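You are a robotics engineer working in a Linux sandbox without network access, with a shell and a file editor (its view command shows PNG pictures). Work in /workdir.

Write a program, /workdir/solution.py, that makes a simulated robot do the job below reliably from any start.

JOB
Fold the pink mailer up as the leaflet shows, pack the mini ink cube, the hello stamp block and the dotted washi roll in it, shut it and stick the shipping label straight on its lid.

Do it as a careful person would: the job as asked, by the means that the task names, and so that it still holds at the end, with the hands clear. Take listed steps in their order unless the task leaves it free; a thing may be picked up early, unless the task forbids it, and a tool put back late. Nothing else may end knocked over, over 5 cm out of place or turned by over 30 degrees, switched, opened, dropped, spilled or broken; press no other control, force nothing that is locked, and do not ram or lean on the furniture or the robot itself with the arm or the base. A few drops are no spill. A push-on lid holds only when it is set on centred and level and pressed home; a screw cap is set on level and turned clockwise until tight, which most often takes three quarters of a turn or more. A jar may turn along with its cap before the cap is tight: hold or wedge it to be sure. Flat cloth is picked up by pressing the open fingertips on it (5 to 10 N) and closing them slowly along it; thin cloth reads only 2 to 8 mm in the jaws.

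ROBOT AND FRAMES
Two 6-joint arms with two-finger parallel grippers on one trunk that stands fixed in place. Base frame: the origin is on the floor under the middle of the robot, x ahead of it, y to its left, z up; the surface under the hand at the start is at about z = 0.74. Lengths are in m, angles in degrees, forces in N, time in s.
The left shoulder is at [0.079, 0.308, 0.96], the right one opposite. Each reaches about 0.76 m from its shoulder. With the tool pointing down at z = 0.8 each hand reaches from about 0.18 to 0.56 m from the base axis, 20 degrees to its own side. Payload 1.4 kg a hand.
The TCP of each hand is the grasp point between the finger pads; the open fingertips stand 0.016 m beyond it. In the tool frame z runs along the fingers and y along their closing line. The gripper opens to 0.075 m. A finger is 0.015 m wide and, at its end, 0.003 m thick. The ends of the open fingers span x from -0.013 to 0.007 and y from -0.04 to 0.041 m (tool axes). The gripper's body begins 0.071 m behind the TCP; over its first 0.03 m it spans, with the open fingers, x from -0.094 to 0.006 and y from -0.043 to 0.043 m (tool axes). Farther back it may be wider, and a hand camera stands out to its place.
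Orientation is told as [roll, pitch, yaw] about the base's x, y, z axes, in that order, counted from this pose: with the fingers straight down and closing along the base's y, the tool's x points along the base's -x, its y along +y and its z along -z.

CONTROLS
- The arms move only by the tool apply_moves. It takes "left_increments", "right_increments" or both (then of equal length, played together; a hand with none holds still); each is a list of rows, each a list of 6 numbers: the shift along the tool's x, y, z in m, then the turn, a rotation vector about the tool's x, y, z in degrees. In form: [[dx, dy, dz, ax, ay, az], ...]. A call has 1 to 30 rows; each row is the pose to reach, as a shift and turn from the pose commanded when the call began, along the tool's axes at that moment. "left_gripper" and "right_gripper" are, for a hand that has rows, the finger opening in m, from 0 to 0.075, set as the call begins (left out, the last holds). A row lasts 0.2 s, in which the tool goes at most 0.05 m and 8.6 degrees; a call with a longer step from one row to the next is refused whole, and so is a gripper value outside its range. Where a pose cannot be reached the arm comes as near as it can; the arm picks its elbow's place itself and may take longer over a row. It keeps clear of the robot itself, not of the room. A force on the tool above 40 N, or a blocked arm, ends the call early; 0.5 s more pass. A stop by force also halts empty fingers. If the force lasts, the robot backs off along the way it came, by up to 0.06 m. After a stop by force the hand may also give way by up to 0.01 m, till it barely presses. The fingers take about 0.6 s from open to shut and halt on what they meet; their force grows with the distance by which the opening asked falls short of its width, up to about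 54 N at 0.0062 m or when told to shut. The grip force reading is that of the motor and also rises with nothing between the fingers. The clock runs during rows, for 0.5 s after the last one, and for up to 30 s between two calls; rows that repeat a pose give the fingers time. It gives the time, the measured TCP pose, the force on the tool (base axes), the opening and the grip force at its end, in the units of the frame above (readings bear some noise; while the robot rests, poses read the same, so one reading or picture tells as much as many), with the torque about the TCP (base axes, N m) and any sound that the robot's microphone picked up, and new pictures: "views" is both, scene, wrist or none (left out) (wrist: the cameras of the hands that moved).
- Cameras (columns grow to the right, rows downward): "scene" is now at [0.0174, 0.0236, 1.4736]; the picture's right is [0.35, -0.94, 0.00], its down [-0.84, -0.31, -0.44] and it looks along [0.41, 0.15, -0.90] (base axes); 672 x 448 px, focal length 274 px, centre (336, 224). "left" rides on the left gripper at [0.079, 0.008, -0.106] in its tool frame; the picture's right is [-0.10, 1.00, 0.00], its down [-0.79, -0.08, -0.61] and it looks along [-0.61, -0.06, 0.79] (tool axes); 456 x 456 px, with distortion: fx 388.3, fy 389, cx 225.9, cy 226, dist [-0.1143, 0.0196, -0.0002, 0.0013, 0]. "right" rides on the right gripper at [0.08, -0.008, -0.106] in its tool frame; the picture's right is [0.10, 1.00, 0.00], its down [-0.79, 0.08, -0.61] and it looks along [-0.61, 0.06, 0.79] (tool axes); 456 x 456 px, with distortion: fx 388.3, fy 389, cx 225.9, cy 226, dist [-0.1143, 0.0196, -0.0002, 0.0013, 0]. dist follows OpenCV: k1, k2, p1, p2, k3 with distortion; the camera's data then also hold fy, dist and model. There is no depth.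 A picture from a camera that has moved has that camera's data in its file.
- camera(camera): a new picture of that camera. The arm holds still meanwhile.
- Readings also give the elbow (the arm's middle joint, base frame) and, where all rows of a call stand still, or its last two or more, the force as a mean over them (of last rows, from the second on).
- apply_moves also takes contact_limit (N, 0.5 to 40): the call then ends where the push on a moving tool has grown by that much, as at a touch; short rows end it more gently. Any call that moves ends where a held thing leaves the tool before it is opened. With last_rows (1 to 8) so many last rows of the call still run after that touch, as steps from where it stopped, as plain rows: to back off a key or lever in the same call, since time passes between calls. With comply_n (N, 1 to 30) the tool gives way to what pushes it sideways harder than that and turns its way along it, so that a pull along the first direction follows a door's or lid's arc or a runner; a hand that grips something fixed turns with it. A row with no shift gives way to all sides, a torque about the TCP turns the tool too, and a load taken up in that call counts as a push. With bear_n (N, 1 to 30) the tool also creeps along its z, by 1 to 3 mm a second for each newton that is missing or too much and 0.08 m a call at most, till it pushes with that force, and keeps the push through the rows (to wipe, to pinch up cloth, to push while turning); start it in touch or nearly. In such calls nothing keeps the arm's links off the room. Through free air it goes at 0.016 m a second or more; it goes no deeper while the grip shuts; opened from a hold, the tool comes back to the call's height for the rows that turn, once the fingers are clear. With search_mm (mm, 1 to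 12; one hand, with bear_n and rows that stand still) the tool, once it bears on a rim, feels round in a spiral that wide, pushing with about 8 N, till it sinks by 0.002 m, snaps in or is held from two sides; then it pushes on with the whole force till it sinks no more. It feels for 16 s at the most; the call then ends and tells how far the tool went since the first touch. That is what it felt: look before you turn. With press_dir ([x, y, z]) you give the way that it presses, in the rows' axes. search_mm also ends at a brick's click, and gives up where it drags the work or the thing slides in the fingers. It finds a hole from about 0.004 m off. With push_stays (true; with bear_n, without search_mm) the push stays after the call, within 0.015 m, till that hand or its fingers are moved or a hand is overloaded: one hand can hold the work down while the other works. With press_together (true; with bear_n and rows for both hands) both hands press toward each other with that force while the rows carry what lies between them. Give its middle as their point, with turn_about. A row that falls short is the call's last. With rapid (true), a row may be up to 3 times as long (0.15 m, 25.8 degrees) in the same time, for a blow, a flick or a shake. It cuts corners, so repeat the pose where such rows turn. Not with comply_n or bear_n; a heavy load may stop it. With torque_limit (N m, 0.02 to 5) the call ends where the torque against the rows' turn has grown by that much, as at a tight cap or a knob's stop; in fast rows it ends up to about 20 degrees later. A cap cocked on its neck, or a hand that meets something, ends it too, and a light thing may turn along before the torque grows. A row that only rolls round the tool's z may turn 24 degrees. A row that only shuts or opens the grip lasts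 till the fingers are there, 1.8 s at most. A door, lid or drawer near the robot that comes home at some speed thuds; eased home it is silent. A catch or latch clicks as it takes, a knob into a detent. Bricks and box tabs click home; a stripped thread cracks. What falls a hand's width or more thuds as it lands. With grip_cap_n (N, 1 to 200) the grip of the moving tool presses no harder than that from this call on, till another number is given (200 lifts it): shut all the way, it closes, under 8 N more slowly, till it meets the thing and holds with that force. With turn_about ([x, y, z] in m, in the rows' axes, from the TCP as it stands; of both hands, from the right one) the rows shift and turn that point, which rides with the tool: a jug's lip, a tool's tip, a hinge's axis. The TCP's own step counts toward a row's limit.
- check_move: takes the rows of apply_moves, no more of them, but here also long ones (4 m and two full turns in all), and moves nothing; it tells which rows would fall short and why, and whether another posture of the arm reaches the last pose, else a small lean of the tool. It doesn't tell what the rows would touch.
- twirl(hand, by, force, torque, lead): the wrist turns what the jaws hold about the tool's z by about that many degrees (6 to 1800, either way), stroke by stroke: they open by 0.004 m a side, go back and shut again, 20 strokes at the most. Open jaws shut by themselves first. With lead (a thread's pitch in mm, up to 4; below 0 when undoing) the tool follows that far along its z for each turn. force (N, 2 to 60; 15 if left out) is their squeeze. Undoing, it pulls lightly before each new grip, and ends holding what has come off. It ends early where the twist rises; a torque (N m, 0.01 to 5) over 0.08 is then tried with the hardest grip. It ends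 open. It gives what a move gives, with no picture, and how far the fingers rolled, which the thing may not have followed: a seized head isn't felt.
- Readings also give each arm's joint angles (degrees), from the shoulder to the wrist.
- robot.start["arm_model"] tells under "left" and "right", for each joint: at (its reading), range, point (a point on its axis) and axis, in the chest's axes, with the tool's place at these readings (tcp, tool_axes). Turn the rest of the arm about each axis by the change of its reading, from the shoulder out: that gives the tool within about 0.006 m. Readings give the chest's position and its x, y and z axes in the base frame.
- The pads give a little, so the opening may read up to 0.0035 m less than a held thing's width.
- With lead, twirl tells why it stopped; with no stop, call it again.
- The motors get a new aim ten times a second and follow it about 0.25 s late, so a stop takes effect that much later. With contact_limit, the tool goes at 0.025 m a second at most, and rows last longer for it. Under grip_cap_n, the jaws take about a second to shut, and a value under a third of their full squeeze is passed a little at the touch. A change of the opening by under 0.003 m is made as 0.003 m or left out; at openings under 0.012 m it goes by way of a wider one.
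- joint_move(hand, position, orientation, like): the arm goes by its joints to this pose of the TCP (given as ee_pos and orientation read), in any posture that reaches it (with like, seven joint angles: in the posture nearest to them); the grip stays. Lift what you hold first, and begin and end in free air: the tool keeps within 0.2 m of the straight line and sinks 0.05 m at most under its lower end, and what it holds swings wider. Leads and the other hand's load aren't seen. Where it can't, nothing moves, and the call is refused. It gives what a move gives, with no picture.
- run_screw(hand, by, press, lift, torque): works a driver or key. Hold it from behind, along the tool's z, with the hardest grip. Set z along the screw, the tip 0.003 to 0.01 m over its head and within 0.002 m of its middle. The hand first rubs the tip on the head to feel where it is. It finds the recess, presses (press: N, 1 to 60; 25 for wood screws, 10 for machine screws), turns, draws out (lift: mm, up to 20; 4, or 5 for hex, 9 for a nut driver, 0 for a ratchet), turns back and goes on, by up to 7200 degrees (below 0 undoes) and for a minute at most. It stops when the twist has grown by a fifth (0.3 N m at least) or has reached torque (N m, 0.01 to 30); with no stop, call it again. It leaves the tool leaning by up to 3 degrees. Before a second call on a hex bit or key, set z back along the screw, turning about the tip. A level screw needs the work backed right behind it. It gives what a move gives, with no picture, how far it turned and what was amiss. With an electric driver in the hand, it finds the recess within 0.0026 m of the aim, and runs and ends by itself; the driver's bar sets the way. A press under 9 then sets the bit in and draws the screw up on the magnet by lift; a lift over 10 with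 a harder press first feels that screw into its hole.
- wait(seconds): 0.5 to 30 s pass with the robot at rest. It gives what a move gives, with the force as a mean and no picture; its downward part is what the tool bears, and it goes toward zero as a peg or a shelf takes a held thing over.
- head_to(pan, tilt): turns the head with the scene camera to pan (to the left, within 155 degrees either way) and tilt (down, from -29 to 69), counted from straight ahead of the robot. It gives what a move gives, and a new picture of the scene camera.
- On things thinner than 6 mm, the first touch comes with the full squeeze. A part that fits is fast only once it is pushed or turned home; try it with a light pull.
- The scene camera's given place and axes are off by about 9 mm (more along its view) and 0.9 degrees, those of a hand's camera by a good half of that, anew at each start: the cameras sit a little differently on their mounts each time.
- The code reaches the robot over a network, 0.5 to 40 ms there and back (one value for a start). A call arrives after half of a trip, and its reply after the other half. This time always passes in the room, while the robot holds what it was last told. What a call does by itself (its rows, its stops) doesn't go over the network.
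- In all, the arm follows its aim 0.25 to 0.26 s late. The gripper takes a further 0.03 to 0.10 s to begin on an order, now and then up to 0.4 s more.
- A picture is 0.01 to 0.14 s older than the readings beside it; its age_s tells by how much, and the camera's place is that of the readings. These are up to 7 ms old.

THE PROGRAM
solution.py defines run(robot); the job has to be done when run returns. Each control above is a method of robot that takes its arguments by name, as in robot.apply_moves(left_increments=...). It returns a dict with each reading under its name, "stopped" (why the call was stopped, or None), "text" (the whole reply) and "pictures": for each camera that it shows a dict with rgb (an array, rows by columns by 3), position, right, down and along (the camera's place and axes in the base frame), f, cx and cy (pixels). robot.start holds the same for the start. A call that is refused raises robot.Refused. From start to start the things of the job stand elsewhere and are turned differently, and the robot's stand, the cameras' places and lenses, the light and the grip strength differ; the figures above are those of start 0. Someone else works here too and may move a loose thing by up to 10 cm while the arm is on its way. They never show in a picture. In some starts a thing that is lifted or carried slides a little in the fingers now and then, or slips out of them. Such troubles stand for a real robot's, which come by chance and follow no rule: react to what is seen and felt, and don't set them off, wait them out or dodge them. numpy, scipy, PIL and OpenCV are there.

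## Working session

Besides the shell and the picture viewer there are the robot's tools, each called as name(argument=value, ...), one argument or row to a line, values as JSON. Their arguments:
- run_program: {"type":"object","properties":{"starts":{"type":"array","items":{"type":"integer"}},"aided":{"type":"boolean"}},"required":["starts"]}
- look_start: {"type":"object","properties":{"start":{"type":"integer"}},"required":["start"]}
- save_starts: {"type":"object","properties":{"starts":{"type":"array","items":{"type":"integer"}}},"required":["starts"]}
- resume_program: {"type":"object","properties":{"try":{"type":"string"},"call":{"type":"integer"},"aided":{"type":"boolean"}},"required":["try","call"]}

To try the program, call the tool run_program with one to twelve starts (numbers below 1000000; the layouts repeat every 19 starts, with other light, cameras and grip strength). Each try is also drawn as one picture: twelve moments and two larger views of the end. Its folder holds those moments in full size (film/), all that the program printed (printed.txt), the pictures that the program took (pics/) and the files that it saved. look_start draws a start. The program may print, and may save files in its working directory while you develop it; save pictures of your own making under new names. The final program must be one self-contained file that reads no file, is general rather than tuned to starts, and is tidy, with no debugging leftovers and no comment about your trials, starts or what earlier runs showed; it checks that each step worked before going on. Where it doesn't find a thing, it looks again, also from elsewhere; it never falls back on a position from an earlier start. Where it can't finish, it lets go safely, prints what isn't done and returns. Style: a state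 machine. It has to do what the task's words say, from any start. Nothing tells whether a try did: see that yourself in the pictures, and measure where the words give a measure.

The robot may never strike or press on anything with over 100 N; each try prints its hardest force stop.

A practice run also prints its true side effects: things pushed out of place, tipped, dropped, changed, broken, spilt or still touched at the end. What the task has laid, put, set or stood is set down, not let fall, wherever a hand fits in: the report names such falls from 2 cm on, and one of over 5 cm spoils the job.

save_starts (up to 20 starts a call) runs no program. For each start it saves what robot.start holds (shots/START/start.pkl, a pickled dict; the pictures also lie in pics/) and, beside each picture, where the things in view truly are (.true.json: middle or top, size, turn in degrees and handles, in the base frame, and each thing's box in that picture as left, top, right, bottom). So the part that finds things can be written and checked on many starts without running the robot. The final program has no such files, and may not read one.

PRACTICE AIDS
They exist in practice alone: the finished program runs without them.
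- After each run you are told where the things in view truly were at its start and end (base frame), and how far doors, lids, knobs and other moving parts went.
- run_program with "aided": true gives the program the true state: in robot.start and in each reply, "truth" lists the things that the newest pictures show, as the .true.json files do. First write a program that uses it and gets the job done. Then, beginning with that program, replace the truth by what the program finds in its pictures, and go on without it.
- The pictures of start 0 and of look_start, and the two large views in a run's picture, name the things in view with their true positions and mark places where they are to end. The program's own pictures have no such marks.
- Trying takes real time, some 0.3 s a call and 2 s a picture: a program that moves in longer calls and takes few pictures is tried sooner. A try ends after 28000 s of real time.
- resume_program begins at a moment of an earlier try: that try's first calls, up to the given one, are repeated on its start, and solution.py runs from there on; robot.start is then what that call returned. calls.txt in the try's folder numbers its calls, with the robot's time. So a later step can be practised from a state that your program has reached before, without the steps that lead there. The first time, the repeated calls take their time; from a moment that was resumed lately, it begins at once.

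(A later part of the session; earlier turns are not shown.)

```bash
cd /workdir && dev/py - <<'E'
import sys; sys.path.insert(0,'dev'); from ed import *
redef("    def allows(", '''    def allows(self, hand, poses, gap, points, margin=5.0, from_base=2.0):
        """Whether the hand reaches the poses, keeps a margin from the points there, and may be told to go there."""
        if min(solve_arm(hand, pose)[1] for pose in poses) < 0:
            return False
        joints, spare = zip(*(self.body.joints_for(hand, pose) for pose in poses))
        return (min(spare) > 4 and self.room_at(hand, joints, gap, points, margin) >= margin
                and all(clearance(hand, Chain(hand, q), gap, self.base) > from_base for q in joints))
''')
redef("def can_carry(", '''def can_carry(room, hand, item, stops, points):
    return room.allows(hand, in_steps({hand: stops}, 40, 20)[hand], 2 * item.half[1], points, 5, from_base=11)
''')
sub("[shifted(grasp, up * EZ)], gap, points, 8)","[shifted(grasp, up * EZ)], gap, points, 8, from_base=8)")
redef("def free_spots(", '''def free_spots(room, item, box, for_folding):
    """Where on the mat an item could be left. Roomy places that are near it and away from the robot come first."""
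    card = card_points(room.tracker.panels())

    def elbow_room(spot):
        return min(norm(spot - thing.pose[:3, 3]) - item.radius - thing.radius
                   for thing in room.items if thing is not item)

    def cost(spot):
        return norm(spot - item.pose[:3, 3]) + 2 * max(0, 400 - spot[0]) + 12 * max(0, 24 - elbow_room(spot))

    spots = [spot for spot in place(room.mat, lattice(range(-170, 171, 20), range(-372, 373, 12), [0]))
             if not (for_folding and in_the_way(item, spot + 8 * unit(box[:3, 3] - spot), box))
             and norm(card - spot).min() > item.radius + 15 and elbow_room(spot) > 4]
    return sorted(spots, key=cost)[:120:3]
''')
redef("    def make_room(", '''    def make_room(self):
        """Clears the place for folding. An item that will not be moved is left for the card to push aside."""
        room = self.room
        box = work_place(room, {})
        blocking = sorted((item for item in room.items if in_the_way(item, item.pose[:3, 3], box)),
                          key=lambda item: -norm(item.pose[:3, 3] - box[:3, 3]))
        if blocking and self.failures < 5:
            item = blocking[self.failures // 2 % len(blocking)]
            room.search(item)
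            put_aside(room, item, box, for_folding=True)
            return "make_room"
        if self.worker.name != leading_hand(room):
            self.swap_roles()
        return "square_up"
''')
E
dev/py dev/build.py lib; sed -n '60,90p' dev/dry.py; cat dev/lay.py | head -8 | cut -c1-200; ls dev/plan.py dev/scan10.py; head -30 dev/plan.py | cut -c1-220
```

```text
    while job.state and not job.failures and job.state not in os.environ.get('UNTIL','finish').split(','):
        st_=job.state; job.step()
        if norm(plan_of(tr.box)-last)>1: last=plan_of(tr.box); OUT.append(f'drag{last.round()}')
        for i,t in enumerate(room.items):
            if t.pose is not ip[i] and not is_packed(t,tr.box): ip[i]=t.pose; OUT.append(f'{t.tint}{plan_of(t.pose).round()}')
        if job.state=='stand_ear' and any(dpose): tr.put_box(*(plan_of(tr.box)+dpose),1,1)
    builtins.print(lay,re.sub(r'\. *|(?<=\[) +',' ',' '.join(OUT)).replace('!! The mailer is folded, packed, shut and labelled ','OK'),'|',', '.join(f'{k} {v:.0f}' for k,v in W.items()),'%.0fs'%(time.time()-t0),flush=True)
    return job
if __name__=='__main__':
    for a in sys.argv[1:]: v=list(map(int,a.split(','))); dry(v[0],v[1:] or (0,0,0))
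    if os.environ.get('ZONE'):
        c=np.array(LOW); builtins.print([(x,int(np.abs(c[(c[:,0]>=x)&(c[:,0]<x+30),1]).max(initial=0))) for x in range(-180,330,30)])
import json,glob,numpy as np
LAY={}
for s in range(19):
    d={}
    for f in sorted(glob.glob(f'/workdir/shots/{s}/pics/*.true.json')):
        J=json.load(open(f))
        for t in J if isinstance(J,list) else J['things']:
            if 'yaw' in t and 'centre' in t: d[t['name']]=(round(t['centre'][0]*1000),round(t['centre'][1]*1000),round((t['yaw']+270)%360-180))
dev/plan.py
dev/scan10.py
import sys; sys.path.insert(0,'/workdir/dev')
from lib import *
from scipy.optimize import nnls
def dist(A,B):
    c=A.mean(0); M=np.vstack([np.c_[(A-c).T,-(B-c).T],np.r_[np.ones(len(A)),np.zeros(len(B))]*3e3,np.r_[np.zeros(len(A)),np.ones(len(B))]*3e3])
    return nnls(M,np.array([0,0,0,3e3,3e3]),maxiter=500)[1]
def mindist(As,Bs,cap=60):
    best=(cap,-1,-1)
    ca=[(a.min(0),a.max(0)) for a in As]; cb=[(b.min(0),b.max(0)) for b in Bs]
    for i,a in enumerate(As):
        for k,b in enumerate(Bs):
            if norm(np.maximum(0,np.maximum(ca[i][0]-cb[k][1],cb[k][0]-ca[i][1])))<best[0]:
                d=dist(a,b)
                if d<best[0]-1e-3 or (d<.01): best=(d+.011*(d<.01),i,k)
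    return best
def slabs(box,angles):
    return {n:place(P,np.array([(x,y,z) for x,y in PANELS[n].outline for z in(0,CARD)])) for n,P in folded(box,angles).items()}
def A(**k):
    full={abbr(n):n for n in CREASES}; out={}
    for n,v in k.items():
        for m in ([n] if n in full else ['l'+n,'r'+n]): out[full[m]]=v
    return out
def boxat(x,y,yaw): return frame((x,y,0),turn(yaw*EZ))
def lumps_of(box,poses,gaps={}):
    L={};R={}
    for h,p in poses.items():
        q,room=solve_arm(h,box@p); L[h]=arm_lumps(h,Chain(h,q),gaps.get(h,0)); R[h]=(q,room)
    return L,R
def check(tag,box,poses,angles={},gaps={},near=4):
    L,R=lumps_of(box,poses,gaps); S=slabs(box,angles); s=tag
```

```bash
cd /workdir && ls && ls src dev && wc -l src/*.py && awk 'length>120{print FILENAME": "FNR}' src/*.py; cat dev/dry.py
```

```text
dev
old
pics
runs
shots
solution.py
src
start0
tmp
dev:
at.py
base1.py
base2.py
berth.py
body.py
build.py
cam0.py
cases.py
cast.py
ck.py
clk.py
clk2.py
dry.py
e1.py
e2.py
e3.py
e3_full.py
e4.py
e5.py
e6.py
e7.py
e_back.py
e_ear.py
e_front.py
ed.py
ends.py
fa.py
fb.py
fer.py
fev.py
ffp.py
ft.py
geo.py
harness.py
kin.py
lab1.py
lab2.py
lab3.py
lab4.py
last
lay.py
lg
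lib.py
lib0.py
lib_old.py
lib_prev.py
mont.py
mv.py
near.py
off1.py
opt.py
opt2.py
plan.py
py
rf.py
rfall.py
ru.py
scan10.py
strokes.py
tab.py
tips.py
top.py
tz.py
wall.py
x_grip.py
x_probe.py
x_pry.py
x_wing.py

src:
10_geometry.py
20_mailer.py
30_vision.py
35_things.py
40_tracker.py
50_motion.py
55_hand.py
58_strokes.py
60_job.py
   238 src/10_geometry.py
   127 src/20_mailer.py
   196 src/30_vision.py
   126 src/35_things.py
   258 src/40_tracker.py
   248 src/50_motion.py
   319 src/55_hand.py
   448 src/58_strokes.py
   771 src/60_job.py
  2731 total
"""dry.py LAYOUT.. : the program on ideal arms and ideal sight; reports tight reach / clearance"""
import lib; from lib import *; from lay import LAY
lib._print=lambda *a,**k:OUT.append('!! '+' '.join(map(str,a))); OUT=[]; LOW=[]; REC=[]
import builtins,os
def reply_for(qs,gaps):
    r={'stopped':None,'time':0}
    for h,q in qs.items():
        P=Chain(h,q).pose; r[h+'_ee_pos']=(place(P,-16*EZ)+749*EZ)/1000; r[h+'_orientation']=Rotation.from_matrix(P[:3,:3]@DOWN).as_euler('xyz',degrees=True)
        r[h+'_joint angles']=np.insert(q,2,0); r[h+'_finger_gap']=gaps[h]/1000; r[h+'_grasp_force']=7
    return r
class Fake:
    Refused=KeyError
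    def __init__(s): s.q={h:solve_arm(h,stance((270,330*SIDE[h],200),180))[0] for h in HANDS}; s.g={h:75 for h in HANDS}; s.start=reply_for(s.q,s.g)
    def __getattr__(s,n): return lambda **k:reply_for(s.q,s.g)
def dry(lay,dpose=(0,0,0)):
    F=Fake(); job=Job(F); room=job.room; tr=job.tracker; L=LAY[lay]; W={}; OUT.clear()
    lab=lying(*L['shipping label']); room.mat=lying(*L['green project mat']) if 'green project mat' in L else lab@frame((-17,315,0)); room.label.pose=lab
    for t in room.items: x,y,a=L[THINGS[t.tint]]; t.pose=lying(x,y,a-90)
    room.furnish(); tr.put_box(*L['pink mailer'],1,1)
    fx=room.fixed; m=place(inverse(room.mat),fx); plate=(fx[:,0]<153)&(fx[:,2]>54)&(np.abs(fx[:,1])<426); parts={'plate':fx[plate],'leaf':fx[(m[:,0]>232)&~plate],'feeder':fx[(m[:,0]<=232)&~plate]}
    Body.view=lambda s,n:None; Body.settle=lambda *a,**k:None; Body.get_in_step=lambda *a:None; Room.sees=lambda r,t,v:not(t is r.label and F.g[job.worker.name]<5)
    def look(s,hands=HANDS,bent=None):
        for c,a in (bent or {}).items(): tr.expect(c,a)
        return [None]*3
    Room.look=look
    def note(k,v,lim):
        key=f'{job.state}/{names()} {k}'
        if v<min(lim,W.get(key,99)): W[key]=v
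    def names():
        f=sys._getframe(); o=[]
        while f:
            if f.f_globals is lib.__dict__: o.append(f.f_code.co_name)
            f=f.f_back
        o=o[::-1]; return o[2]+('>' if 'travel' in o else '')
    def play(s,paths,pushes=None,grips=None,**o):
        F.g.update(grips or {})
        for h,p in paths.items():
            ot=OTHER[h]; P=dict(parts,hh=skin(arm_lumps(ot,s.chain(ot,F.q[ot]),F.g[ot]),16)); qs=list(p)[::-2]
            if job.state not in('make_room','pack'):
                P['item']=np.vstack([t.points() for t in room.items])
                if job.state not in('square_up','take_label'):
                    for q in qs: c=place(inverse(tr.box)@s.chain(h,q).pose,hand_shape(h,round(F.g[h]))[2]); LOW.extend(c[c[:,2]<24])
            if '>' not in names() and job.state not in('make_room','square_up','take_label') and names()not in('pick','put_aside'): REC.append((job.state+'/'+names(),h,[inverse(tr.box)@s.chain(h,q).pose for q in list(p)[::-4]],F.g[h]))
            for k,pts in P.items():
                for q in qs:
                    ch=s.chain(h,q); low=place(ch.pose,hand_shape(h,round(F.g[h]))[2][16:])[:,2].min(); ch.pose[2,3]+=500; ch.points[:,2]+=500
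                    note(h[0]+'-'+k,clearance(h,ch,F.g[h],pts+500*EZ),12 if k=='plate' else 5); note(h[0]+'-mat',low,5)
            for q in qs: note(h[0]+'-room',solve_arm(h,Chain(h,q).pose)[1],3.1)
            pu=np.atleast_2d((pushes or {}).get(h,np.zeros(3))).astype(float)
            for i in range(len(p)-1,-1,-2):
                if norm(pu[min(i,len(pu)-1)])<2.5: continue
                ch=Chain(h,p[i]+give_for(h,p[i],pu[min(i,len(pu)-1)])); note(h[0]+'-CMDplate',clearance(h,ch,F.g[h],parts['plate']),14); note(h[0]+'-CMDhh',clearance(h,ch,F.g[h],P['hh']),int(os.environ.get('HH',4)))
            F.q[h]=s.arms[h].goal=p[-1]
        s.reply=reply_for(F.q,F.g)
    Body.play=play
    def grip(s,h,gap,**k):
        s.clicked=True; f=sys._getframe(1).f_locals; F.g[h]=gap or (2*f['item'].half[1] if 'item' in f else 2); s.reply=reply_for(F.q,F.g)
    Body.grip=grip
    job.state='make_room'; t0=time.time(); last=plan_of(tr.box); ip=[t.pose for t in room.items]
    while job.state and not job.failures and job.state not in os.environ.get('UNTIL','finish').split(','):
        st_=job.state; job.step()
        if norm(plan_of(tr.box)-last)>1: last=plan_of(tr.box); OUT.append(f'drag{last.round()}')
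        for i,t in enumerate(room.items):
            if t.pose is not ip[i] and not is_packed(t,tr.box): ip[i]=t.pose; OUT.append(f'{t.tint}{plan_of(t.pose).round()}')
        if job.state=='stand_ear' and any(dpose): tr.put_box(*(plan_of(tr.box)+dpose),1,1)
    builtins.print(lay,re.sub(r'\. *|(?<=\[) +',' ',' '.join(OUT)).replace('!! The mailer is folded, packed, shut and labelled ','OK'),'|',', '.join(f'{k} {v:.0f}' for k,v in W.items()),'%.0fs'%(time.time()-t0),flush=True)
    return job
if __name__=='__main__':
    for a in sys.argv[1:]: v=list(map(int,a.split(','))); dry(v[0],v[1:] or (0,0,0))
    if os.environ.get('ZONE'):
        c=np.array(LOW); builtins.print([(x,int(np.abs(c[(c[:,0]>=x)&(c[:,0]<x+30),1]).max(initial=0))) for x in range(-180,330,30)])
```

```bash
cd /workdir && dev/py dev/build.py lib && cat dev/lay.py | head -30 | cut -c1-300; cat src/60_job.py | sed -n 1,330p
```

```text
import json,glob,numpy as np
LAY={}
for s in range(19):
    d={}
    for f in sorted(glob.glob(f'/workdir/shots/{s}/pics/*.true.json')):
        J=json.load(open(f))
        for t in J if isinstance(J,list) else J['things']:
            if 'yaw' in t and 'centre' in t: d[t['name']]=(round(t['centre'][0]*1000),round(t['centre'][1]*1000),round((t['yaw']+270)%360-180))
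    LAY[s]=d
LAY[14].setdefault('dotted washi roll',(400,290,0))
# ---------------------------------------------------------------------------------------------
# Sliding the blank to where both hands can work on it

BLANK_MIDDLE = frame((38, 0, 0))
FINGER_SPOTS = np.array([(-28, 204, 0), (-28, -204, 0), (-76, 135, 0), (214, 76, 0)])  # where fingers touch the mat
WRIST_SPOTS = np.array([(250, 225, 130), (250, -225, 130), (285, 225, 130)])  # how far out the wrists swing
CAMERA_SPOTS = lattice([-170], (-140, 140), [0])  # how near the robot the hands' cameras come


def work_place(room, angles, slack=18):
    """Where the mailer should lie with such folds. That is where it lies now, unless it does worse there by slack.
    The last of the fingers' and of the wrists' spots belong to raising the lid."""
    hand, raised = leading_hand(room), angles.get("back", 0) > 10
    fingers, wrists = (spots[:-1 if raised else None] * (1, SIDE[hand], 1) for spots in (FINGER_SPOTS, WRIST_SPOTS))
    bulk = np.vstack([card_points(folded(np.eye(4), angles), ["flap"])[::3], wrists])
    to_mat, (_, mat_y, mat_yaw) = inverse(room.mat), plan_of(room.mat)

    def worth(plans):
        x, y, yaw = plans.T
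        ahead, aside, up = place(to_mat, spread_out(bulk, plans)).T
        middle = place(inverse(room.label.pose), spread_out(BLANK_MIDDLE[None, :3, 3], plans))[:, 0]
        nearest = spread_out(CAMERA_SPOTS, plans)[..., 0].min(axis=1)
        lacks = {"leaflet": np.minimum(ahead - LEAFLET_SLOPE * up - LEAFLET_FOOT, 250 - np.abs(aside)).max(axis=0) + 14,
                 "mat": (np.abs(place(to_mat, spread_out(fingers, plans))[..., :2]) - MAT).max(axis=(1, 2)) + 10,
                 "feeder": 250 - norm(middle - np.clip(middle, *np.transpose(FEEDER))),
                 "base": np.maximum((180 - nearest) / 2, 2 * raised * (178 - nearest)),
                 "reach": norm(spread_out(fingers, plans)[:, -1] - SHOULDER[hand]) - 595,
                 "walls": np.abs(place(to_mat, plans * (1, 1, 0))[:, 1]) + 390 - BOOTH_WALLS}
        return -(4 * np.maximum(list(lacks.values()), 0).sum(axis=0) + 2 * np.abs(wrap(yaw - mat_yaw / 5))
                 + 0.6 * np.abs(x - 359) + 0.2 * np.abs(y - mat_y - 10) + 0.5 * np.maximum(np.abs(y) - 70, 0))

    now = plan_of(room.tracker.box)
    best = best_plan(worth, vec(350, 0, mat_yaw / 5), 160, 4, 0, 1)
    return lying(*(now if np.diff(worth(np.array([now, best])))[0] < slack else best))


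def leading_hand(room):
    """The hand that begins the folding: the left one, unless the mat lies far to the right."""
    return "left" if room.mat[1, 3] > -110 else "right"


def in_slot(slot, camera_side, tilt, y=76.7, z=0.8, cant=6):
    """One tip of the open fingers in a slot of the floor, the other a little above the card."""
    finger = 30 * slot * (1 if camera_side else -1)
    return stance((0, slot * y, z + 6 * sin(tilt)), camera_side, (tilt, camera_side + 180), (cant, 90 * slot),
                  at=(0, finger, 0))


def feel_into_slot(room, hand, hook):
    """Slides a fingertip over the slot until it drops in, and returns the push that keeps it there.
    It goes towards the shoulder: the other way, friction wedges the soft arm into the card."""
    body, tracker = room.body, room.tracker
    outward = unit((tracker.box @ (hook(80) - hook(70)))[:3, 3])
    way = np.sign(outward @ (SHOULDER[hand] - (tracker.box @ hook())[:3, 3]))
    first, last, middle = 76 + way * vec(-5, 12, 3)
    for _ in range(2):
        room.travel(hand, tracker.box @ hook(first, 25), 60)
        room.look([hand])
        if apart(body.goal(hand), tracker.box @ hook(first, 25))[0] < 8:
            break
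    body.move(hand, tracker.box @ hook(first, 6), speed=40)
    body.settle(hand)
    body.move(hand, tracker.box @ hook(first, 2), push=-1.5 * EZ)
    down = (np.clip(0.7 * (body.pose(hand)[2, 3] - body.goal(hand)[2, 3]), -1, 3) - 2.2) * EZ
    body.move(hand, tracker.box @ hook(last, 1), speed=10, push=0.7 * way * outward + down + 0.7 * EZ)
    body.move(hand, *(tracker.box @ shifted(hook(middle), x * EX) for x in (6, -6, 0)), speed=20, push=down)
    return down


def drag(room, goal):
    """Takes the blank along by a slot, as far towards the goal as one hand can."""
    body, tracker = room.body, room.tracker
    stops = [tracker.box @ BLANK_MIDDLE, goal @ BLANK_MIDDLE]
    if apart(*stops)[1] > 25:
        stops[1:1] = [frame(stops[1][:3, 3] + (-12, 8, 0), stop[:3, :3]) for stop in stops]
    path = [stop @ inverse(BLANK_MIDDLE) for stop in stops[:1] + in_steps({"blank": stops}, 25, 12)["blank"]]
    reached, hand, hook = 1, None, None
    for name in sorted(HANDS, key=lambda name: -SIDE[name] * goal[1, 3]):
        points = room.obstacles(name)
        points = points[points[:, 2] > 6]
        for tilt, camera_side, slot in itertools.product((0, 9, 18), (180, 0), (SIDE[name], -SIDE[name])):
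            pose = in_slot(slot, camera_side, tilt, z=8)
            count = len(list(itertools.takewhile(lambda stop: room.allows(name, [stop @ pose], 60, points, 8), path)))
            if count > reached:
                reached, hand, hook = count, name, functools.partial(in_slot, slot, camera_side, tilt)
    require(hand, "no hand can take the mailer along")
    down = feel_into_slot(room, hand, hook)
    aim = end = path[reached - 1]
    body.move(hand, *(stop @ hook() for stop in path[:reached]), speed=45, push=down)
    for _ in range(4):
        tracker.put_box(*plan_of(end), 20, 15)
        room.look([hand])
        lost = apart(body.pose(hand), tracker.box @ hook())[0] > 18
        if lost or norm(vec(*apart(end, tracker.box)) / (4, 1.5)) < 1:
            break
        aim = blend(tracker.box, end, 0.9) @ inverse(tracker.box) @ aim
        if body.joints_for(hand, aim @ hook())[1] < 2:
            break
        body.move(hand, aim @ hook(), speed=25, push=down)
    eased = lying(*plan_of(body.pose(hand) @ inverse(hook())))
    body.move(hand, *(eased @ hook(77.5, z, cant) for z, cant in ((1, 6), (3, 0), (14, -10), (36, -10))), speed=40)


# ---------------------------------------------------------------------------------------------
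# Carrying the things to pack

GRIP_ON_ITEMS = 14.0
LEANS = (10, -12, 35, -28)


def gap_for(item):
    return 2 * item.half[1] + 18


def is_packed(item, box):
    return (np.abs(place(inverse(box), item.pose[:3, 3])[:2]) < (42, 66)).all()


def in_the_way(item, spot, box):
    """Whether an item at a spot lies where the card or the hands pass low during the folding."""
    local = np.abs(place(inverse(box), spot)[:2] - [(-20, 0), (100, 0)])
    return norm(np.maximum(local - [(70, 240), (215, 212)], 0)).min() < item.radius


def grasps(room, hand, item, pose, leans, points):
    """The grasps, as (side, lean), with which a hand can take or leave an item that has a pose."""
    sides = sorted(range(0, 360, item.symmetry), key=lambda side: abs(wrap(plan_of(pose)[2] + side)))
    for lean, side in itertools.product(leans, sides):
        grasp = pose @ item.grasp(side, lean)
        if all(room.allows(hand, [shifted(grasp, up * EZ)], gap, points, 8, from_base=8)
               for up, gap in ((4, gap_for(item)), (36, OPEN))):
            yield side, lean


def can_carry(room, hand, item, stops, points):
    return room.allows(hand, in_steps({hand: stops}, 40, 20)[hand], 2 * item.half[1], points, 5, from_base=11)


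def hand_beside(box, spot):
    return "left" if place(inverse(box), spot)[1] > 0 else "right"


def way_into_box(box, hand, item):
    """The hand's poses that bring a held item from beside the mailer, past its lid, to just above its place in it."""
    x, y, _ = item.berth[:3, 3]
    high = min(x - 3, 17)
    stops = [(max(high, -8), 175 * SIDE[hand], 28), (high, 125 * SIDE[hand], 70), (high, y, 70),
             (x - 4, y, 26), (x - 3, y, 14), (x, y, CARD + 4)]
    return [box @ frame(stop) @ item.grasp(0, item.lean) for stop in stops]


def packing_grasp(room, hand, item, pose, box, points):
    """A grasp with which an item that has this pose can go straight into the mailer, or None."""
    for grasp in grasps(room, hand, item, pose, [item.lean], points):
        lifted = shifted(pose @ item.grasp(*grasp), 28 * EZ)
        if can_carry(room, hand, item, [lifted, way_into_box(box, hand, item)[0]], points):
            return grasp
    return None


def free_spots(room, item, box, for_folding):
    """Where on the mat an item could be left. Roomy places that are near it and away from the robot come first."""
    card = card_points(room.tracker.panels())

    def elbow_room(spot):
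        return min(norm(spot - thing.pose[:3, 3]) - item.radius - thing.radius
                   for thing in room.items if thing is not item)

    def cost(spot):
        return norm(spot - item.pose[:3, 3]) + 2 * max(0, 400 - spot[0]) + 12 * max(0, 24 - elbow_room(spot))

    spots = [spot for spot in place(room.mat, lattice(range(-170, 171, 20), range(-372, 373, 12), [0]))
             if not (for_folding and in_the_way(item, spot + 8 * unit(box[:3, 3] - spot), box))
             and norm(card - spot).min() > item.radius + 15 and elbow_room(spot) > 4]
    return sorted(spots, key=cost)[:120:3]


def parking(room, item, box, spots):
    """A hand, a grasp and a free pose to which they can bring an item, best one fit to pack it from; or None."""
    points = {hand: room.obstacles(hand, item) for hand in HANDS}
    picks = {hand: list(grasps(room, hand, item, item.pose, LEANS, points[hand])) for hand in HANDS}
    yaws = (0, -45, 45, 90)[:1 + item.symmetry // 60]
    for (packable, twist), spot, yaw in itertools.product(((True, 120), (False, 175)), spots, yaws):
        pose, hand = lying(*spot[:2], yaw), hand_beside(box, spot)
        if not picks[hand] or packable and not packing_grasp(room, hand, item, pose, box, points[hand]):
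            continue
        for (side, lean), pick in itertools.product(grasps(room, hand, item, pose, LEANS, points[hand]), picks[hand]):
            stops = [shifted(stop, 25 * EZ) for stop in (item.pose @ item.grasp(*pick), pose @ item.grasp(side, lean))]
            if pick[1] == lean and apart(*stops)[1] < twist and can_carry(room, hand, item, stops, points[hand]):
                return hand, pick, pose @ lying(0, 0, side - pick[0])
    return None


def tugging(room, item, spots):
    """A hand, its pose round an item that allows no proper grasp, and a free way along the mat."""
    here = item.pose[:3, 3]
    for hand in sorted(HANDS, key=lambda hand: -SIDE[hand] * here[1]):
        points = room.obstacles(hand, item)
        low = points[points[:, 2] < item.height + 5, None, :2]
        ways = [way for way in (unit(spot - here) * np.clip(norm(spot - here), 50, 110) for spot in spots)
                if norm(low - (here + np.outer((0.5, 0.75, 1), way))[:, :2]).min() > item.radius]
        headings = sorted(range(-180, 180, 15), key=abs)
        for way, short, lean, heading in itertools.product(ways[::15], (0, 6, 12), (10, -12, -32), headings):
            pose = lying(*here[:2], heading) @ frame(short * EX) @ item.grasp(0, lean)
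            stops = [shifted(pose, 4 * EZ), shifted(pose, way + 4 * EZ), pose @ frame(-45 * EZ)]
            if room.allows(hand, stops, OPEN, points, 7):
                return hand, pose, way
    raise Trouble(f"there is no way to put the {item.name} aside")


def pick(room, hand, item, grasp):
    """Takes hold of an item, after looking once more where it is. Returns by how much the hand is off the grasp."""
    body = room.body
    planned = item.pose @ item.grasp(*grasp)
    room.travel(hand, shifted(planned, 36 * EZ), OPEN)
    require(room.sees(item, body.view(hand)), f"the {item.name} is not where it was")
    pose = min((item.pose @ item.grasp(side, grasp[1]) for side in range(0, 360, item.symmetry)),
               key=lambda pose: apart(pose, planned)[1])
    if item.symmetry < 90:
        pose[:3, :3] = planned[:3, :3]
    require((np.array(apart(pose, planned)) < (14, 12)).all(), f"the {item.name} has been moved")
    body.move(hand, shifted(pose, 22 * EZ), gap=gap_for(item))
    body.move(hand, pose, speed=40)
    body.settle(hand)
    body.grip(hand, 0, grip_cap_n=GRIP_ON_ITEMS)
    room.load, miss = (hand, item, pose), place(inverse(pose), body.pose(hand)[:3, 3])
    carry(room, shifted(pose, 8 * EZ))
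    return frame(miss * (1, 0, 1))


def carry(room, *poses, speed=70.0):
    hand, item, _ = room.load
    for pose in poses:
        room.body.move(hand, pose, speed=speed)
        require(is_held(room), f"the {item.name} is not in the fingers")


def is_held(room):
    hand, item, _ = room.load
    return abs(room.body.gap(hand) - 2 * item.half[1]) < 6


def put_down(room, rise):
    """Lowers the held item the last 4 mm, until it stands, and leaves it."""
    (hand, item, _), body = room.load, room.body
    body.settle(hand)
    pose = shifted(body.goal(hand), -4 * EZ)
    body.move(hand, pose, speed=20, push=-1.5 * EZ)
    body.move(hand, pose)
    body.grip(hand, 2 * item.half[1] + 7)
    room.load = None
    body.move(hand, shifted(pose, 22 * EZ), speed=40)
    body.move(hand, shifted(pose, rise))
    body.arms[hand].in_step = False


def open_and_rise(room):
    hand, room.load = room.load[0], None
    room.body.grip(hand, min(room.body.gap(hand) + 12, OPEN))
    room.body.move(hand, shifted(room.body.goal(hand), 40 * EZ))
    room.body.arms[hand].in_step = False


def put_back(room):
    """Returns the item to where it was taken, if it is still in the fingers."""
    hand, _, home = room.load
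    if is_held(room):
        here = room.body.pose(hand)
        height = max(here[2, 3], 85 if apart(here, home)[0] > 60 else 0, home[2, 3] + 4)
        carry(room, *(shifted(pose, (height - pose[2, 3]) * EZ) for pose in (here, home)), shifted(home, 4 * EZ))
        put_down(room, 40 * EZ)
    else:
        open_and_rise(room)


def tug(room, item, hand, pose, way):
    """Catches an item between the wide open fingers, however it is turned, and draws it along the mat."""
    body, was = room.body, item.pose[:3, 3]
    room.travel(hand, pose @ frame(-45 * EZ), OPEN)
    room.sees(item, body.view(hand))
    require(norm(item.pose[:3, 3] - was) < 14, f"the {item.name} has been moved")
    pose = shifted(pose, pose[:3, 1] * (pose[:3, 1] @ (item.pose[:3, 3] - was)))
    body.move(hand, pose, speed=40)
    body.grip(hand, 0, grip_cap_n=GRIP_ON_ITEMS)
    room.load = hand, item, pose
    body.move(hand, shifted(pose, way), speed=50)
    open_and_rise(room)
    return shifted(item.pose, way)


def transfer(room, item, hand, grasp, pose):
    pick(room, hand, item, grasp)
    start, end = room.body.goal(hand), pose @ item.grasp(*grasp)
    line = np.linspace(item.pose[:3, 3], pose[:3, 3], 20)
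    crowded = any(norm(line - thing.pose[:3, 3]).min() < 85 for thing in room.items if thing is not item)
    rise = 25 if crowded else 9
    carry(room, shifted(start, (rise - 8) * EZ), shifted(end, rise * EZ), shifted(end, 4 * EZ))
    put_down(room, 40 * EZ)
    return pose


def put_aside(room, item, box, for_folding):
    spots = free_spots(room, item, box, for_folding)
    plan = parking(room, item, box, spots)
    bring, (hand, *how) = (transfer, plan) if plan else (tug, tugging(room, item, spots))
    item.pose = bring(room, item, hand, *how)
    room.body.grip(hand, OPEN)
    require(room.sees(item, room.body.view(hand)), f"the {item.name} is not where it was put")


# ---------------------------------------------------------------------------------------------
# The label. It is pinched by the end that overhangs its feeder and then stands out flat from the fingers.

LABEL_FREE = 58.0
LABEL_PLACE = vec(0, -20, 56)  # its middle on the shut lid


def label_grip(point, camera_side, heading, pitch=50, gap=0):
    """Fingers pointing ahead and down, one above the other, the camera to the left (1) or right (-1)."""
    z, x = vec(*polar(heading), 0), camera_side * vec(*polar(heading + 90), 0)
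    return frame(point, turn(pitch * EY) @ np.array([x, cross(z, x), z]).T) @ frame((0, -camera_side * gap / 2, 0))


def laying(style, slope, up=0, back=0, gap=0):
    """The hand's pose when the label's far end is on the lid and the rest slopes up to the fingers."""
    way = vec(*(LABEL_FREE * (1 - cos(slope)) - back) * polar(style[1]), LABEL_FREE * sin(slope) + up)
    return label_grip(LABEL_PLACE - 20 * EX + way, *style, gap=gap)


def at_feeder(label, style, ahead, up):
```

```bash
cd /workdir && cat src/55_hand.py
```

```text
# ---------------------------------------------------------------------------------------------
# Keeping clear of the room

FEEDER = ((-16, 106), (-60, 60), (0, 74))  # in the label's frame
LEAFLET_FOOT, LEAFLET_SLOPE = 235.0, 0.535  # it leans back behind the mat
BOOTH_WALLS = 574.0  # to either side of the mat's middle
BASE_MARGIN = 13.0  # how far from its base the robot keeps the pose that is asked for


class Room:
    """Where things are, and whether an arm can go among them."""

    def __init__(self, body):
        self.body, self.tracker = body, body.tracker
        self.mat = None
        self.load = None  # the hand that holds an item, the item, and the pose in which it was taken
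        self.label = Thing("shipping label", "white", (75, 50, 75), 180, ground=["black"])
        self.items = [Item("washi roll", "purple", (41, 41, 17), 15, 17, berth=(26, 3), lean=45),
                      Item("ink cube", "teal", (42, 42, 18), 90, 9, berth=(-20, 28), lean=26),
                      Item("stamp block", "tan", (52, 34, 19), 180, 15, berth=(-16, -33), lean=28)]
        self.base = skin([lattice(*BASE_PLATE)], 16)
        self.walls, self.fixed, self.parked = None, None, {}
        self.shyness = 0  # extra distance from the robot's base

    def find_mat(self):
        view = self.body.view("scene")
        self.mat = find_mat(view, self.tracker.evidence(view, "green"))
        self.furnish()
        return view

    def furnish(self):
        """Takes note of the walls, the leaflet and whatever else stands behind the mat, and of the label's feeder."""
        leaflet = [(LEAFLET_FOOT + LEAFLET_SLOPE * (z + 9) + x, y, z)
                   for x, y, z in lattice((0, 2), (-215, 215), (0, 258))]
        walls = [lattice((-700, 460), side * (BOOTH_WALLS + vec(0, 1)), (0, 520)) for side in (1, -1)]
        self.walls = skin([place(self.mat, wall) for wall in walls], 16)
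        lumps = [place(self.mat, lump) for lump in (leaflet, lattice((280, 282), (-520, 520), (0, 110)))]
        if self.label.pose is not None:
            lumps.append(place(self.label.pose, lattice(*FEEDER)))
        self.fixed = np.vstack([self.walls, skin(lumps + [lattice(*BASE_PLATE + self.shyness * vec(-1, 1))], 16)])
        for hand in HANDS:
            poses = [stance((270, y * SIDE[hand], 200), 180) for y in range(450, 200, -15)]
            self.parked[hand] = next((pose for pose in poses if self.allows(
                hand, [pose, shifted(pose, 20 * SIDE[hand] * EY)], OPEN, self.fixed, 25)), poses[-1])

    def keep_from_base(self, shyness):
        if shyness != self.shyness and self.mat is not None:
            self.shyness = shyness
            self.furnish()

    def other_arm(self, hand):
        other = OTHER[hand]
        return skin(arm_lumps(other, self.body.chain(other, self.body.joints(other)), self.body.gap(other)), 20)

    def obstacles(self, hand, but=None):
        """Points on everything except one thing and the hand's own arm."""
        things = [thing.points() for thing in (*self.items, self.label) if thing.pose is not None and thing is not but]
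        return np.vstack([self.fixed, card_points(self.tracker.panels()), self.other_arm(hand), *things])

    def room_at(self, hand, joints, gap, points, enough=-np.inf):
        """The least clearance from the points and the mat over a list of joint angles, as far as it is enough."""
        least, corners = np.inf, hand_shape(hand, round(gap))[2]
        for q in joints:
            chain = self.body.chain(hand, q)
            least = min(least, clearance(hand, chain, gap, points), place(chain.pose, corners)[:, 2].min() + 3)
            if least < enough:
                break
        return least

    def asked(self, hand, pose, push=(0, 0, 0)):
        """The arm as it is told to be for a pose and a push. This is what the robot keeps clear of itself."""
        q = self.body.joints_for(hand, pose)[0]
        return Chain(hand, q + give_for(hand, q, push))

    def allows(self, hand, poses, gap, points, margin=5.0, from_base=2.0):
        """Whether the hand reaches the poses, keeps a margin from the points there, and may be told to go there."""
        if min(solve_arm(hand, pose)[1] for pose in poses) < 0:
            return False
        joints, spare = zip(*(self.body.joints_for(hand, pose) for pose in poses))
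        return (min(spare) > 4 and self.room_at(hand, joints, gap, points, margin) >= margin
                and all(clearance(hand, Chain(hand, q), gap, self.base) > from_base for q in joints))

    def travel(self, hand, pose, gap):
        """Takes a free hand to a pose by the first of several ways that keeps clear of everything."""
        start, points = self.body.goal(hand), self.obstacles(hand)
        ways, outward = [[start, pose]], SIDE[hand] * EY
        detours = ((20, 0), (60, 0), (20, 60), (60, 60), (110, 0), (110, 70), (40, 140), (110, 140), (180, 70))
        for level, (rise, aside) in itertools.product(sorted((start[2, 3], pose[2, 3]), reverse=True), detours):
            first, last = (shifted(end, aside * outward + max(level + rise - end[2, 3], 0) * EZ) for end in ways[0])
            ways += [[start, last, pose], [start, first, pose], [start, first, last, pose]]
        ways += [[start, shifted(start, 50 * EZ), self.parked[hand], shifted(pose, aside * outward + 70 * EZ), pose]
                 for aside in (0, 70)]
        ends = [self.body.joints_for(hand, end)[0] for end in (start, pose)]
        wanted, best, chosen = min(14.0, self.room_at(hand, ends, gap, points)) - 2, -np.inf, None
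        for way in itertools.takewhile(lambda _: best < wanted, ways):
            joints, spare = zip(*(self.body.joints_for(hand, stop) for stop in way))
            if min(spare[1:]) >= 1:
                path = np.vstack([np.linspace(a, b, int(np.abs((a - b) * (2, 2, 2, 1, 1, 0.7)).max() / 4) + 3)[1:]
                                  for a, b in zip(joints, joints[1:])])
                room = self.room_at(hand, path, gap, points, best)
                if room > best:
                    best, chosen = room, way
        require(best > min(wanted, 4) - 3, f"the {hand} hand finds no free way")
        for stop in chosen[1:]:
            self.body.swing({hand: stop}, {hand: gap})

    def park(self, hand):
        self.travel(hand, self.parked[hand], OPEN)

    def vantage(self, hand, target, camera_side, lean, towards, distance):
        """Brings a hand's camera to look at a point, if there is room for that. Returns the picture or None."""
        rotation = stance(target, SIDE[hand] * camera_side, (lean, SIDE[hand] * towards))
        pose = rotation @ frame(-place(CAMERA_MOUNT[hand], distance * EZ))
        at_shoulder = norm((pose @ CAMERA_MOUNT[hand])[:3, 3] - SHOULDER[hand]) < 110
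        if at_shoulder or not self.allows(hand, [pose], OPEN, self.obstacles(hand), 24):
            return None
        self.travel(hand, pose, OPEN)
        return self.body.view(hand)

    def sees(self, thing, view):
        if view is None:
            return False
        hidden = self.tracker.robot_mask(view)
        if thing is not self.label:
            hidden = np.maximum(hidden, view.mask_of([place(self.label.pose, lattice((-45, 106), *FEEDER[1:]))], 2))
        found = thing.find(view, hidden, self.mat)
        if found and PANELS["floor"].covers(place(inverse(self.tracker.box), [thing.pose[:3, 3]]))[0]:
            thing.find(view, hidden, self.mat, CARD)
        return found

    def search(self, thing):
        """Finds a thing with the scene camera, or else by looking over the mat with the hands' cameras."""
        view = self.body.view("scene")
        if self.sees(thing, view):
            return
        for hand in HANDS:
            self.park(hand)
        view = self.body.view("scene")
        if self.sees(thing, view):
            return
        spots = place(self.mat, lattice((-130, 10, 150), (-320, -160, 0, 160, 320), [thing.height]))
        hidden = view.read(cv2.blur(1 - view.tinted("green") - view.tinted("pink"), (45, 45)), spots)
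        moved = 0 if thing.pose is None else norm(spots - thing.pose[:3, 3])
        for spot in spots[np.argsort(moved / 200 - hidden)]:
            hand = "left" if spot[1] > 0 else "right"
            home = SIDE[hand] * atan2(*(SHOULDER[hand] - spot)[1::-1])
            bearings = [(home + side, -18, home + side) for side in (0, -90, 60)]
            bearings += [(home, 12, home), (90, 30, -40), (90, 25, 0)]
            views = (self.vantage(hand, spot, *bearing, 270) for bearing in bearings)
            if self.sees(thing, next((view for view in views if view), None)):
                return
        raise Trouble(f"the {thing.name} is nowhere to be seen")

    def look(self, hands=HANDS, bent=None):
        """Fits the mailer to new pictures. bent gives the likely angles of the creases that were just worked."""
        tracker = self.tracker
        views = [self.body.view(name) for name in (*hands, "scene")]
        tracker.loosen(4, 2.5)
        for crease, angle in (bent or {}).items():
            tracker.expect(crease, angle, 6)
        state, cover = tracker.state, tracker.cover
        for reach, twist in ((0, 0), (30, 20), (130, 60), (130, 180)):
            tracker.state, tracker.cover = state.copy(), cover.copy()
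            if reach:
                tracker.aim(views[-1])
                tracker.find_box(views[-1], plan_of(tracker.box), reach, twist)
                if "back" not in tracker.locked and tracker.angles["back"] > 45:
                    tracker.find_angle(views, "back")
            for crease in bent or {}:
                tracker.find_angle(views, crease)
            if reach or tracker.misfit(views[-1]) < 0.08:
                tracker.update(views)
                if tracker.agreement() > 0.55:
                    return views
        tracker.state, tracker.cover = state, cover
        raise Trouble("the mailer does not look as expected")


class Hand:
    """A hand at work on the mailer. Poses and pushes are told in the mailer's frame as for the left hand;
    the right hand mirrors them."""

    def __init__(self, name, room):
        self.name, self.room, self.body, self.tracker = name, room, room.body, room.tracker
        self.mirror = np.diag([1.0, SIDE[name], 1.0, 1.0])
        self.holds, self.at_work = None, False

    def axes(self):
        return (self.tracker.box @ self.mirror)[:3, :3]

    def world(self, pose):
        return self.tracker.box @ self.mirror @ pose @ self.mirror

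    def local(self, pose):
        return self.mirror @ inverse(self.tracker.box) @ pose @ self.mirror

    def here(self):
        return self.local(self.body.goal(self.name))

    def miss(self):
        """By how much the fingertips are off where they were sent."""
        return (self.local(self.body.pose(self.name)) - self.here())[:3, 3]

    def gap(self):
        return self.body.gap(self.name)

    def angle(self, crease):
        return self.tracker.angles[f"{self.name} {crease}"]

    def expect(self, angles):
        for crease, angle in angles.items():
            self.tracker.expect(f"{self.name} {crease}", angle, 4)

    def roomiest(self, poses, gap, force):
        """The first of the poses for pressing down that is well clear of the joints' limits, the room and the other
        arm, or else the clearest."""
        name, other, body = self.name, OTHER[self.name], self.body
        other_arm, other_chain = self.room.other_arm(name), body.chain(other, body.joints(other))
        points = np.vstack([self.room.fixed, other_arm])

        def room(pose):
            q, spare = body.joints_for(name, self.world(pose))
            asked = self.room.asked(name, self.world(pose), -force * EZ)
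            *elbow, upper_arm = arm_lumps(name, asked, gap)[-3:]
            return min(17, spare, clearance(name, body.chain(name, q), gap, points),
                       clearance(name, asked, gap, self.room.base) - BASE_MARGIN,
                       clearance(name, asked, gap, other_arm) + 8,
                       clearance(other, other_chain, body.gap(other), skin(elbow, 20)) - 12,
                       clearance(other, other_chain, body.gap(other), skin([upper_arm], 20)))

        return max(poses, key=room)

    def off_the_base(self, pose, push=(0, 0, 0)):
        """A pose in the world, with the hand leant forward if it would come near the robot's base."""
        def is_clear(pose):
            return clearance(self.name, self.room.asked(self.name, pose, push), 0, self.room.base) > BASE_MARGIN + 1

        return next(filter(is_clear, (tipped(pose, tilt * EY) for tilt in range(7))), pose)

    def off_the_walls(self, pose):
        """The pose, with the hand more upright if its wrist would come near a side wall of the booth."""
        def room(pose):
            chain = self.body.chain(self.name, self.body.joints_for(self.name, self.world(pose))[0])
            return min(16, clearance(self.name, chain, 0, self.room.walls))

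        return max((tipped(pose, tilt * EX) for tilt in (0, 6, 12, 18)), key=room)

    def travel(self, pose, gap=0):
        self.let_go()
        self.room.travel(self.name, self.off_the_base(self.world(pose)), gap)
        self.at_work = False

    def park(self):
        self.travel(self.local(self.room.parked[self.name]), OPEN)

    def approach(self, pose, gap=0):
        """Goes to a pose near the mailer and looks from there; follows if the mailer has been moved."""
        for _ in range(3):
            self.travel(pose, gap)
            self.room.look([self.name])
            if apart(self.here(), pose)[0] < 8:
                return
        raise Trouble("the mailer does not stay in its place")

    def go(self, *poses, push=(0, 0, 0), **options):
        self.at_work, push = True, np.array(push, float) @ self.axes().T
        poses = map(self.off_the_base, map(self.world, poses), np.resize(push, (len(poses), 3)))
        self.body.move(self.name, *poses, push=push, **options)

    def by(self, *shift, **options):
        self.go(shifted(self.here(), vec(*shift)), **options)

    def stroke(self, poses, pushes, speed=60.0, **options):
        """Goes through poses, each with its own push."""
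        last, was = self.here(), self.body.arms[self.name].push @ self.axes()
        rows, forces = [], []
        for pose, push in zip(poses, np.array(pushes, float)):
            steps = in_steps({self.name: [last, pose]}, speed * ROW_TIME, 6)[self.name]
            rows += steps
            forces += list(np.linspace(was, push, len(steps) + 1)[1:])
            last, was = pose, push
        self.go(*rows, push=forces, speed=1.5 * speed, **options)

    def settle(self):
        self.body.settle(self.name)

    def pinch(self, force, **options):
        self.body.grip(self.name, 0, grip_cap_n=force, **options)

    def dwell(self, seconds):
        self.body.note(self.body.robot.wait(seconds=seconds))

    def let_go(self):
        """Ends a hold and lifts the hand off."""
        if self.holds:
            pinching, self.holds = self.holds == "pinch", None
            self.go(self.here())
            if pinching:
                self.go(self.here(), gap=30, grip_cap_n=200)
            self.by(0, 0, 45 if pinching else 20)
            self.body.arms[self.name].in_step = False

    def back_off(self):
        """Draws the hand out from wherever a failed step has left it."""
        caught = self.at_work and not self.holds
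        self.let_go()
        self.at_work, here = False, self.body.pose(self.name)
        self.body.move(self.name, here)
        if caught or norm(card_points(self.tracker.panels()) - here[:3, 3]).min() < 25:
            ways = [shifted(here @ frame((up - 48) * EZ), up * EZ) for up in (0, 24, 48)]
            free = (way for way in ways if self.room.allows(self.name, [way], self.gap(), self.room.fixed))
            self.body.move(self.name, next(free, ways[-1]), speed=40)
        self.body.arms[self.name].in_step = False

    def stand_by(self):
        """Waits beside the mailer, with the camera on it."""
        self.travel(stance((0, 225, 125), 90, (20, 90)), OPEN)
```

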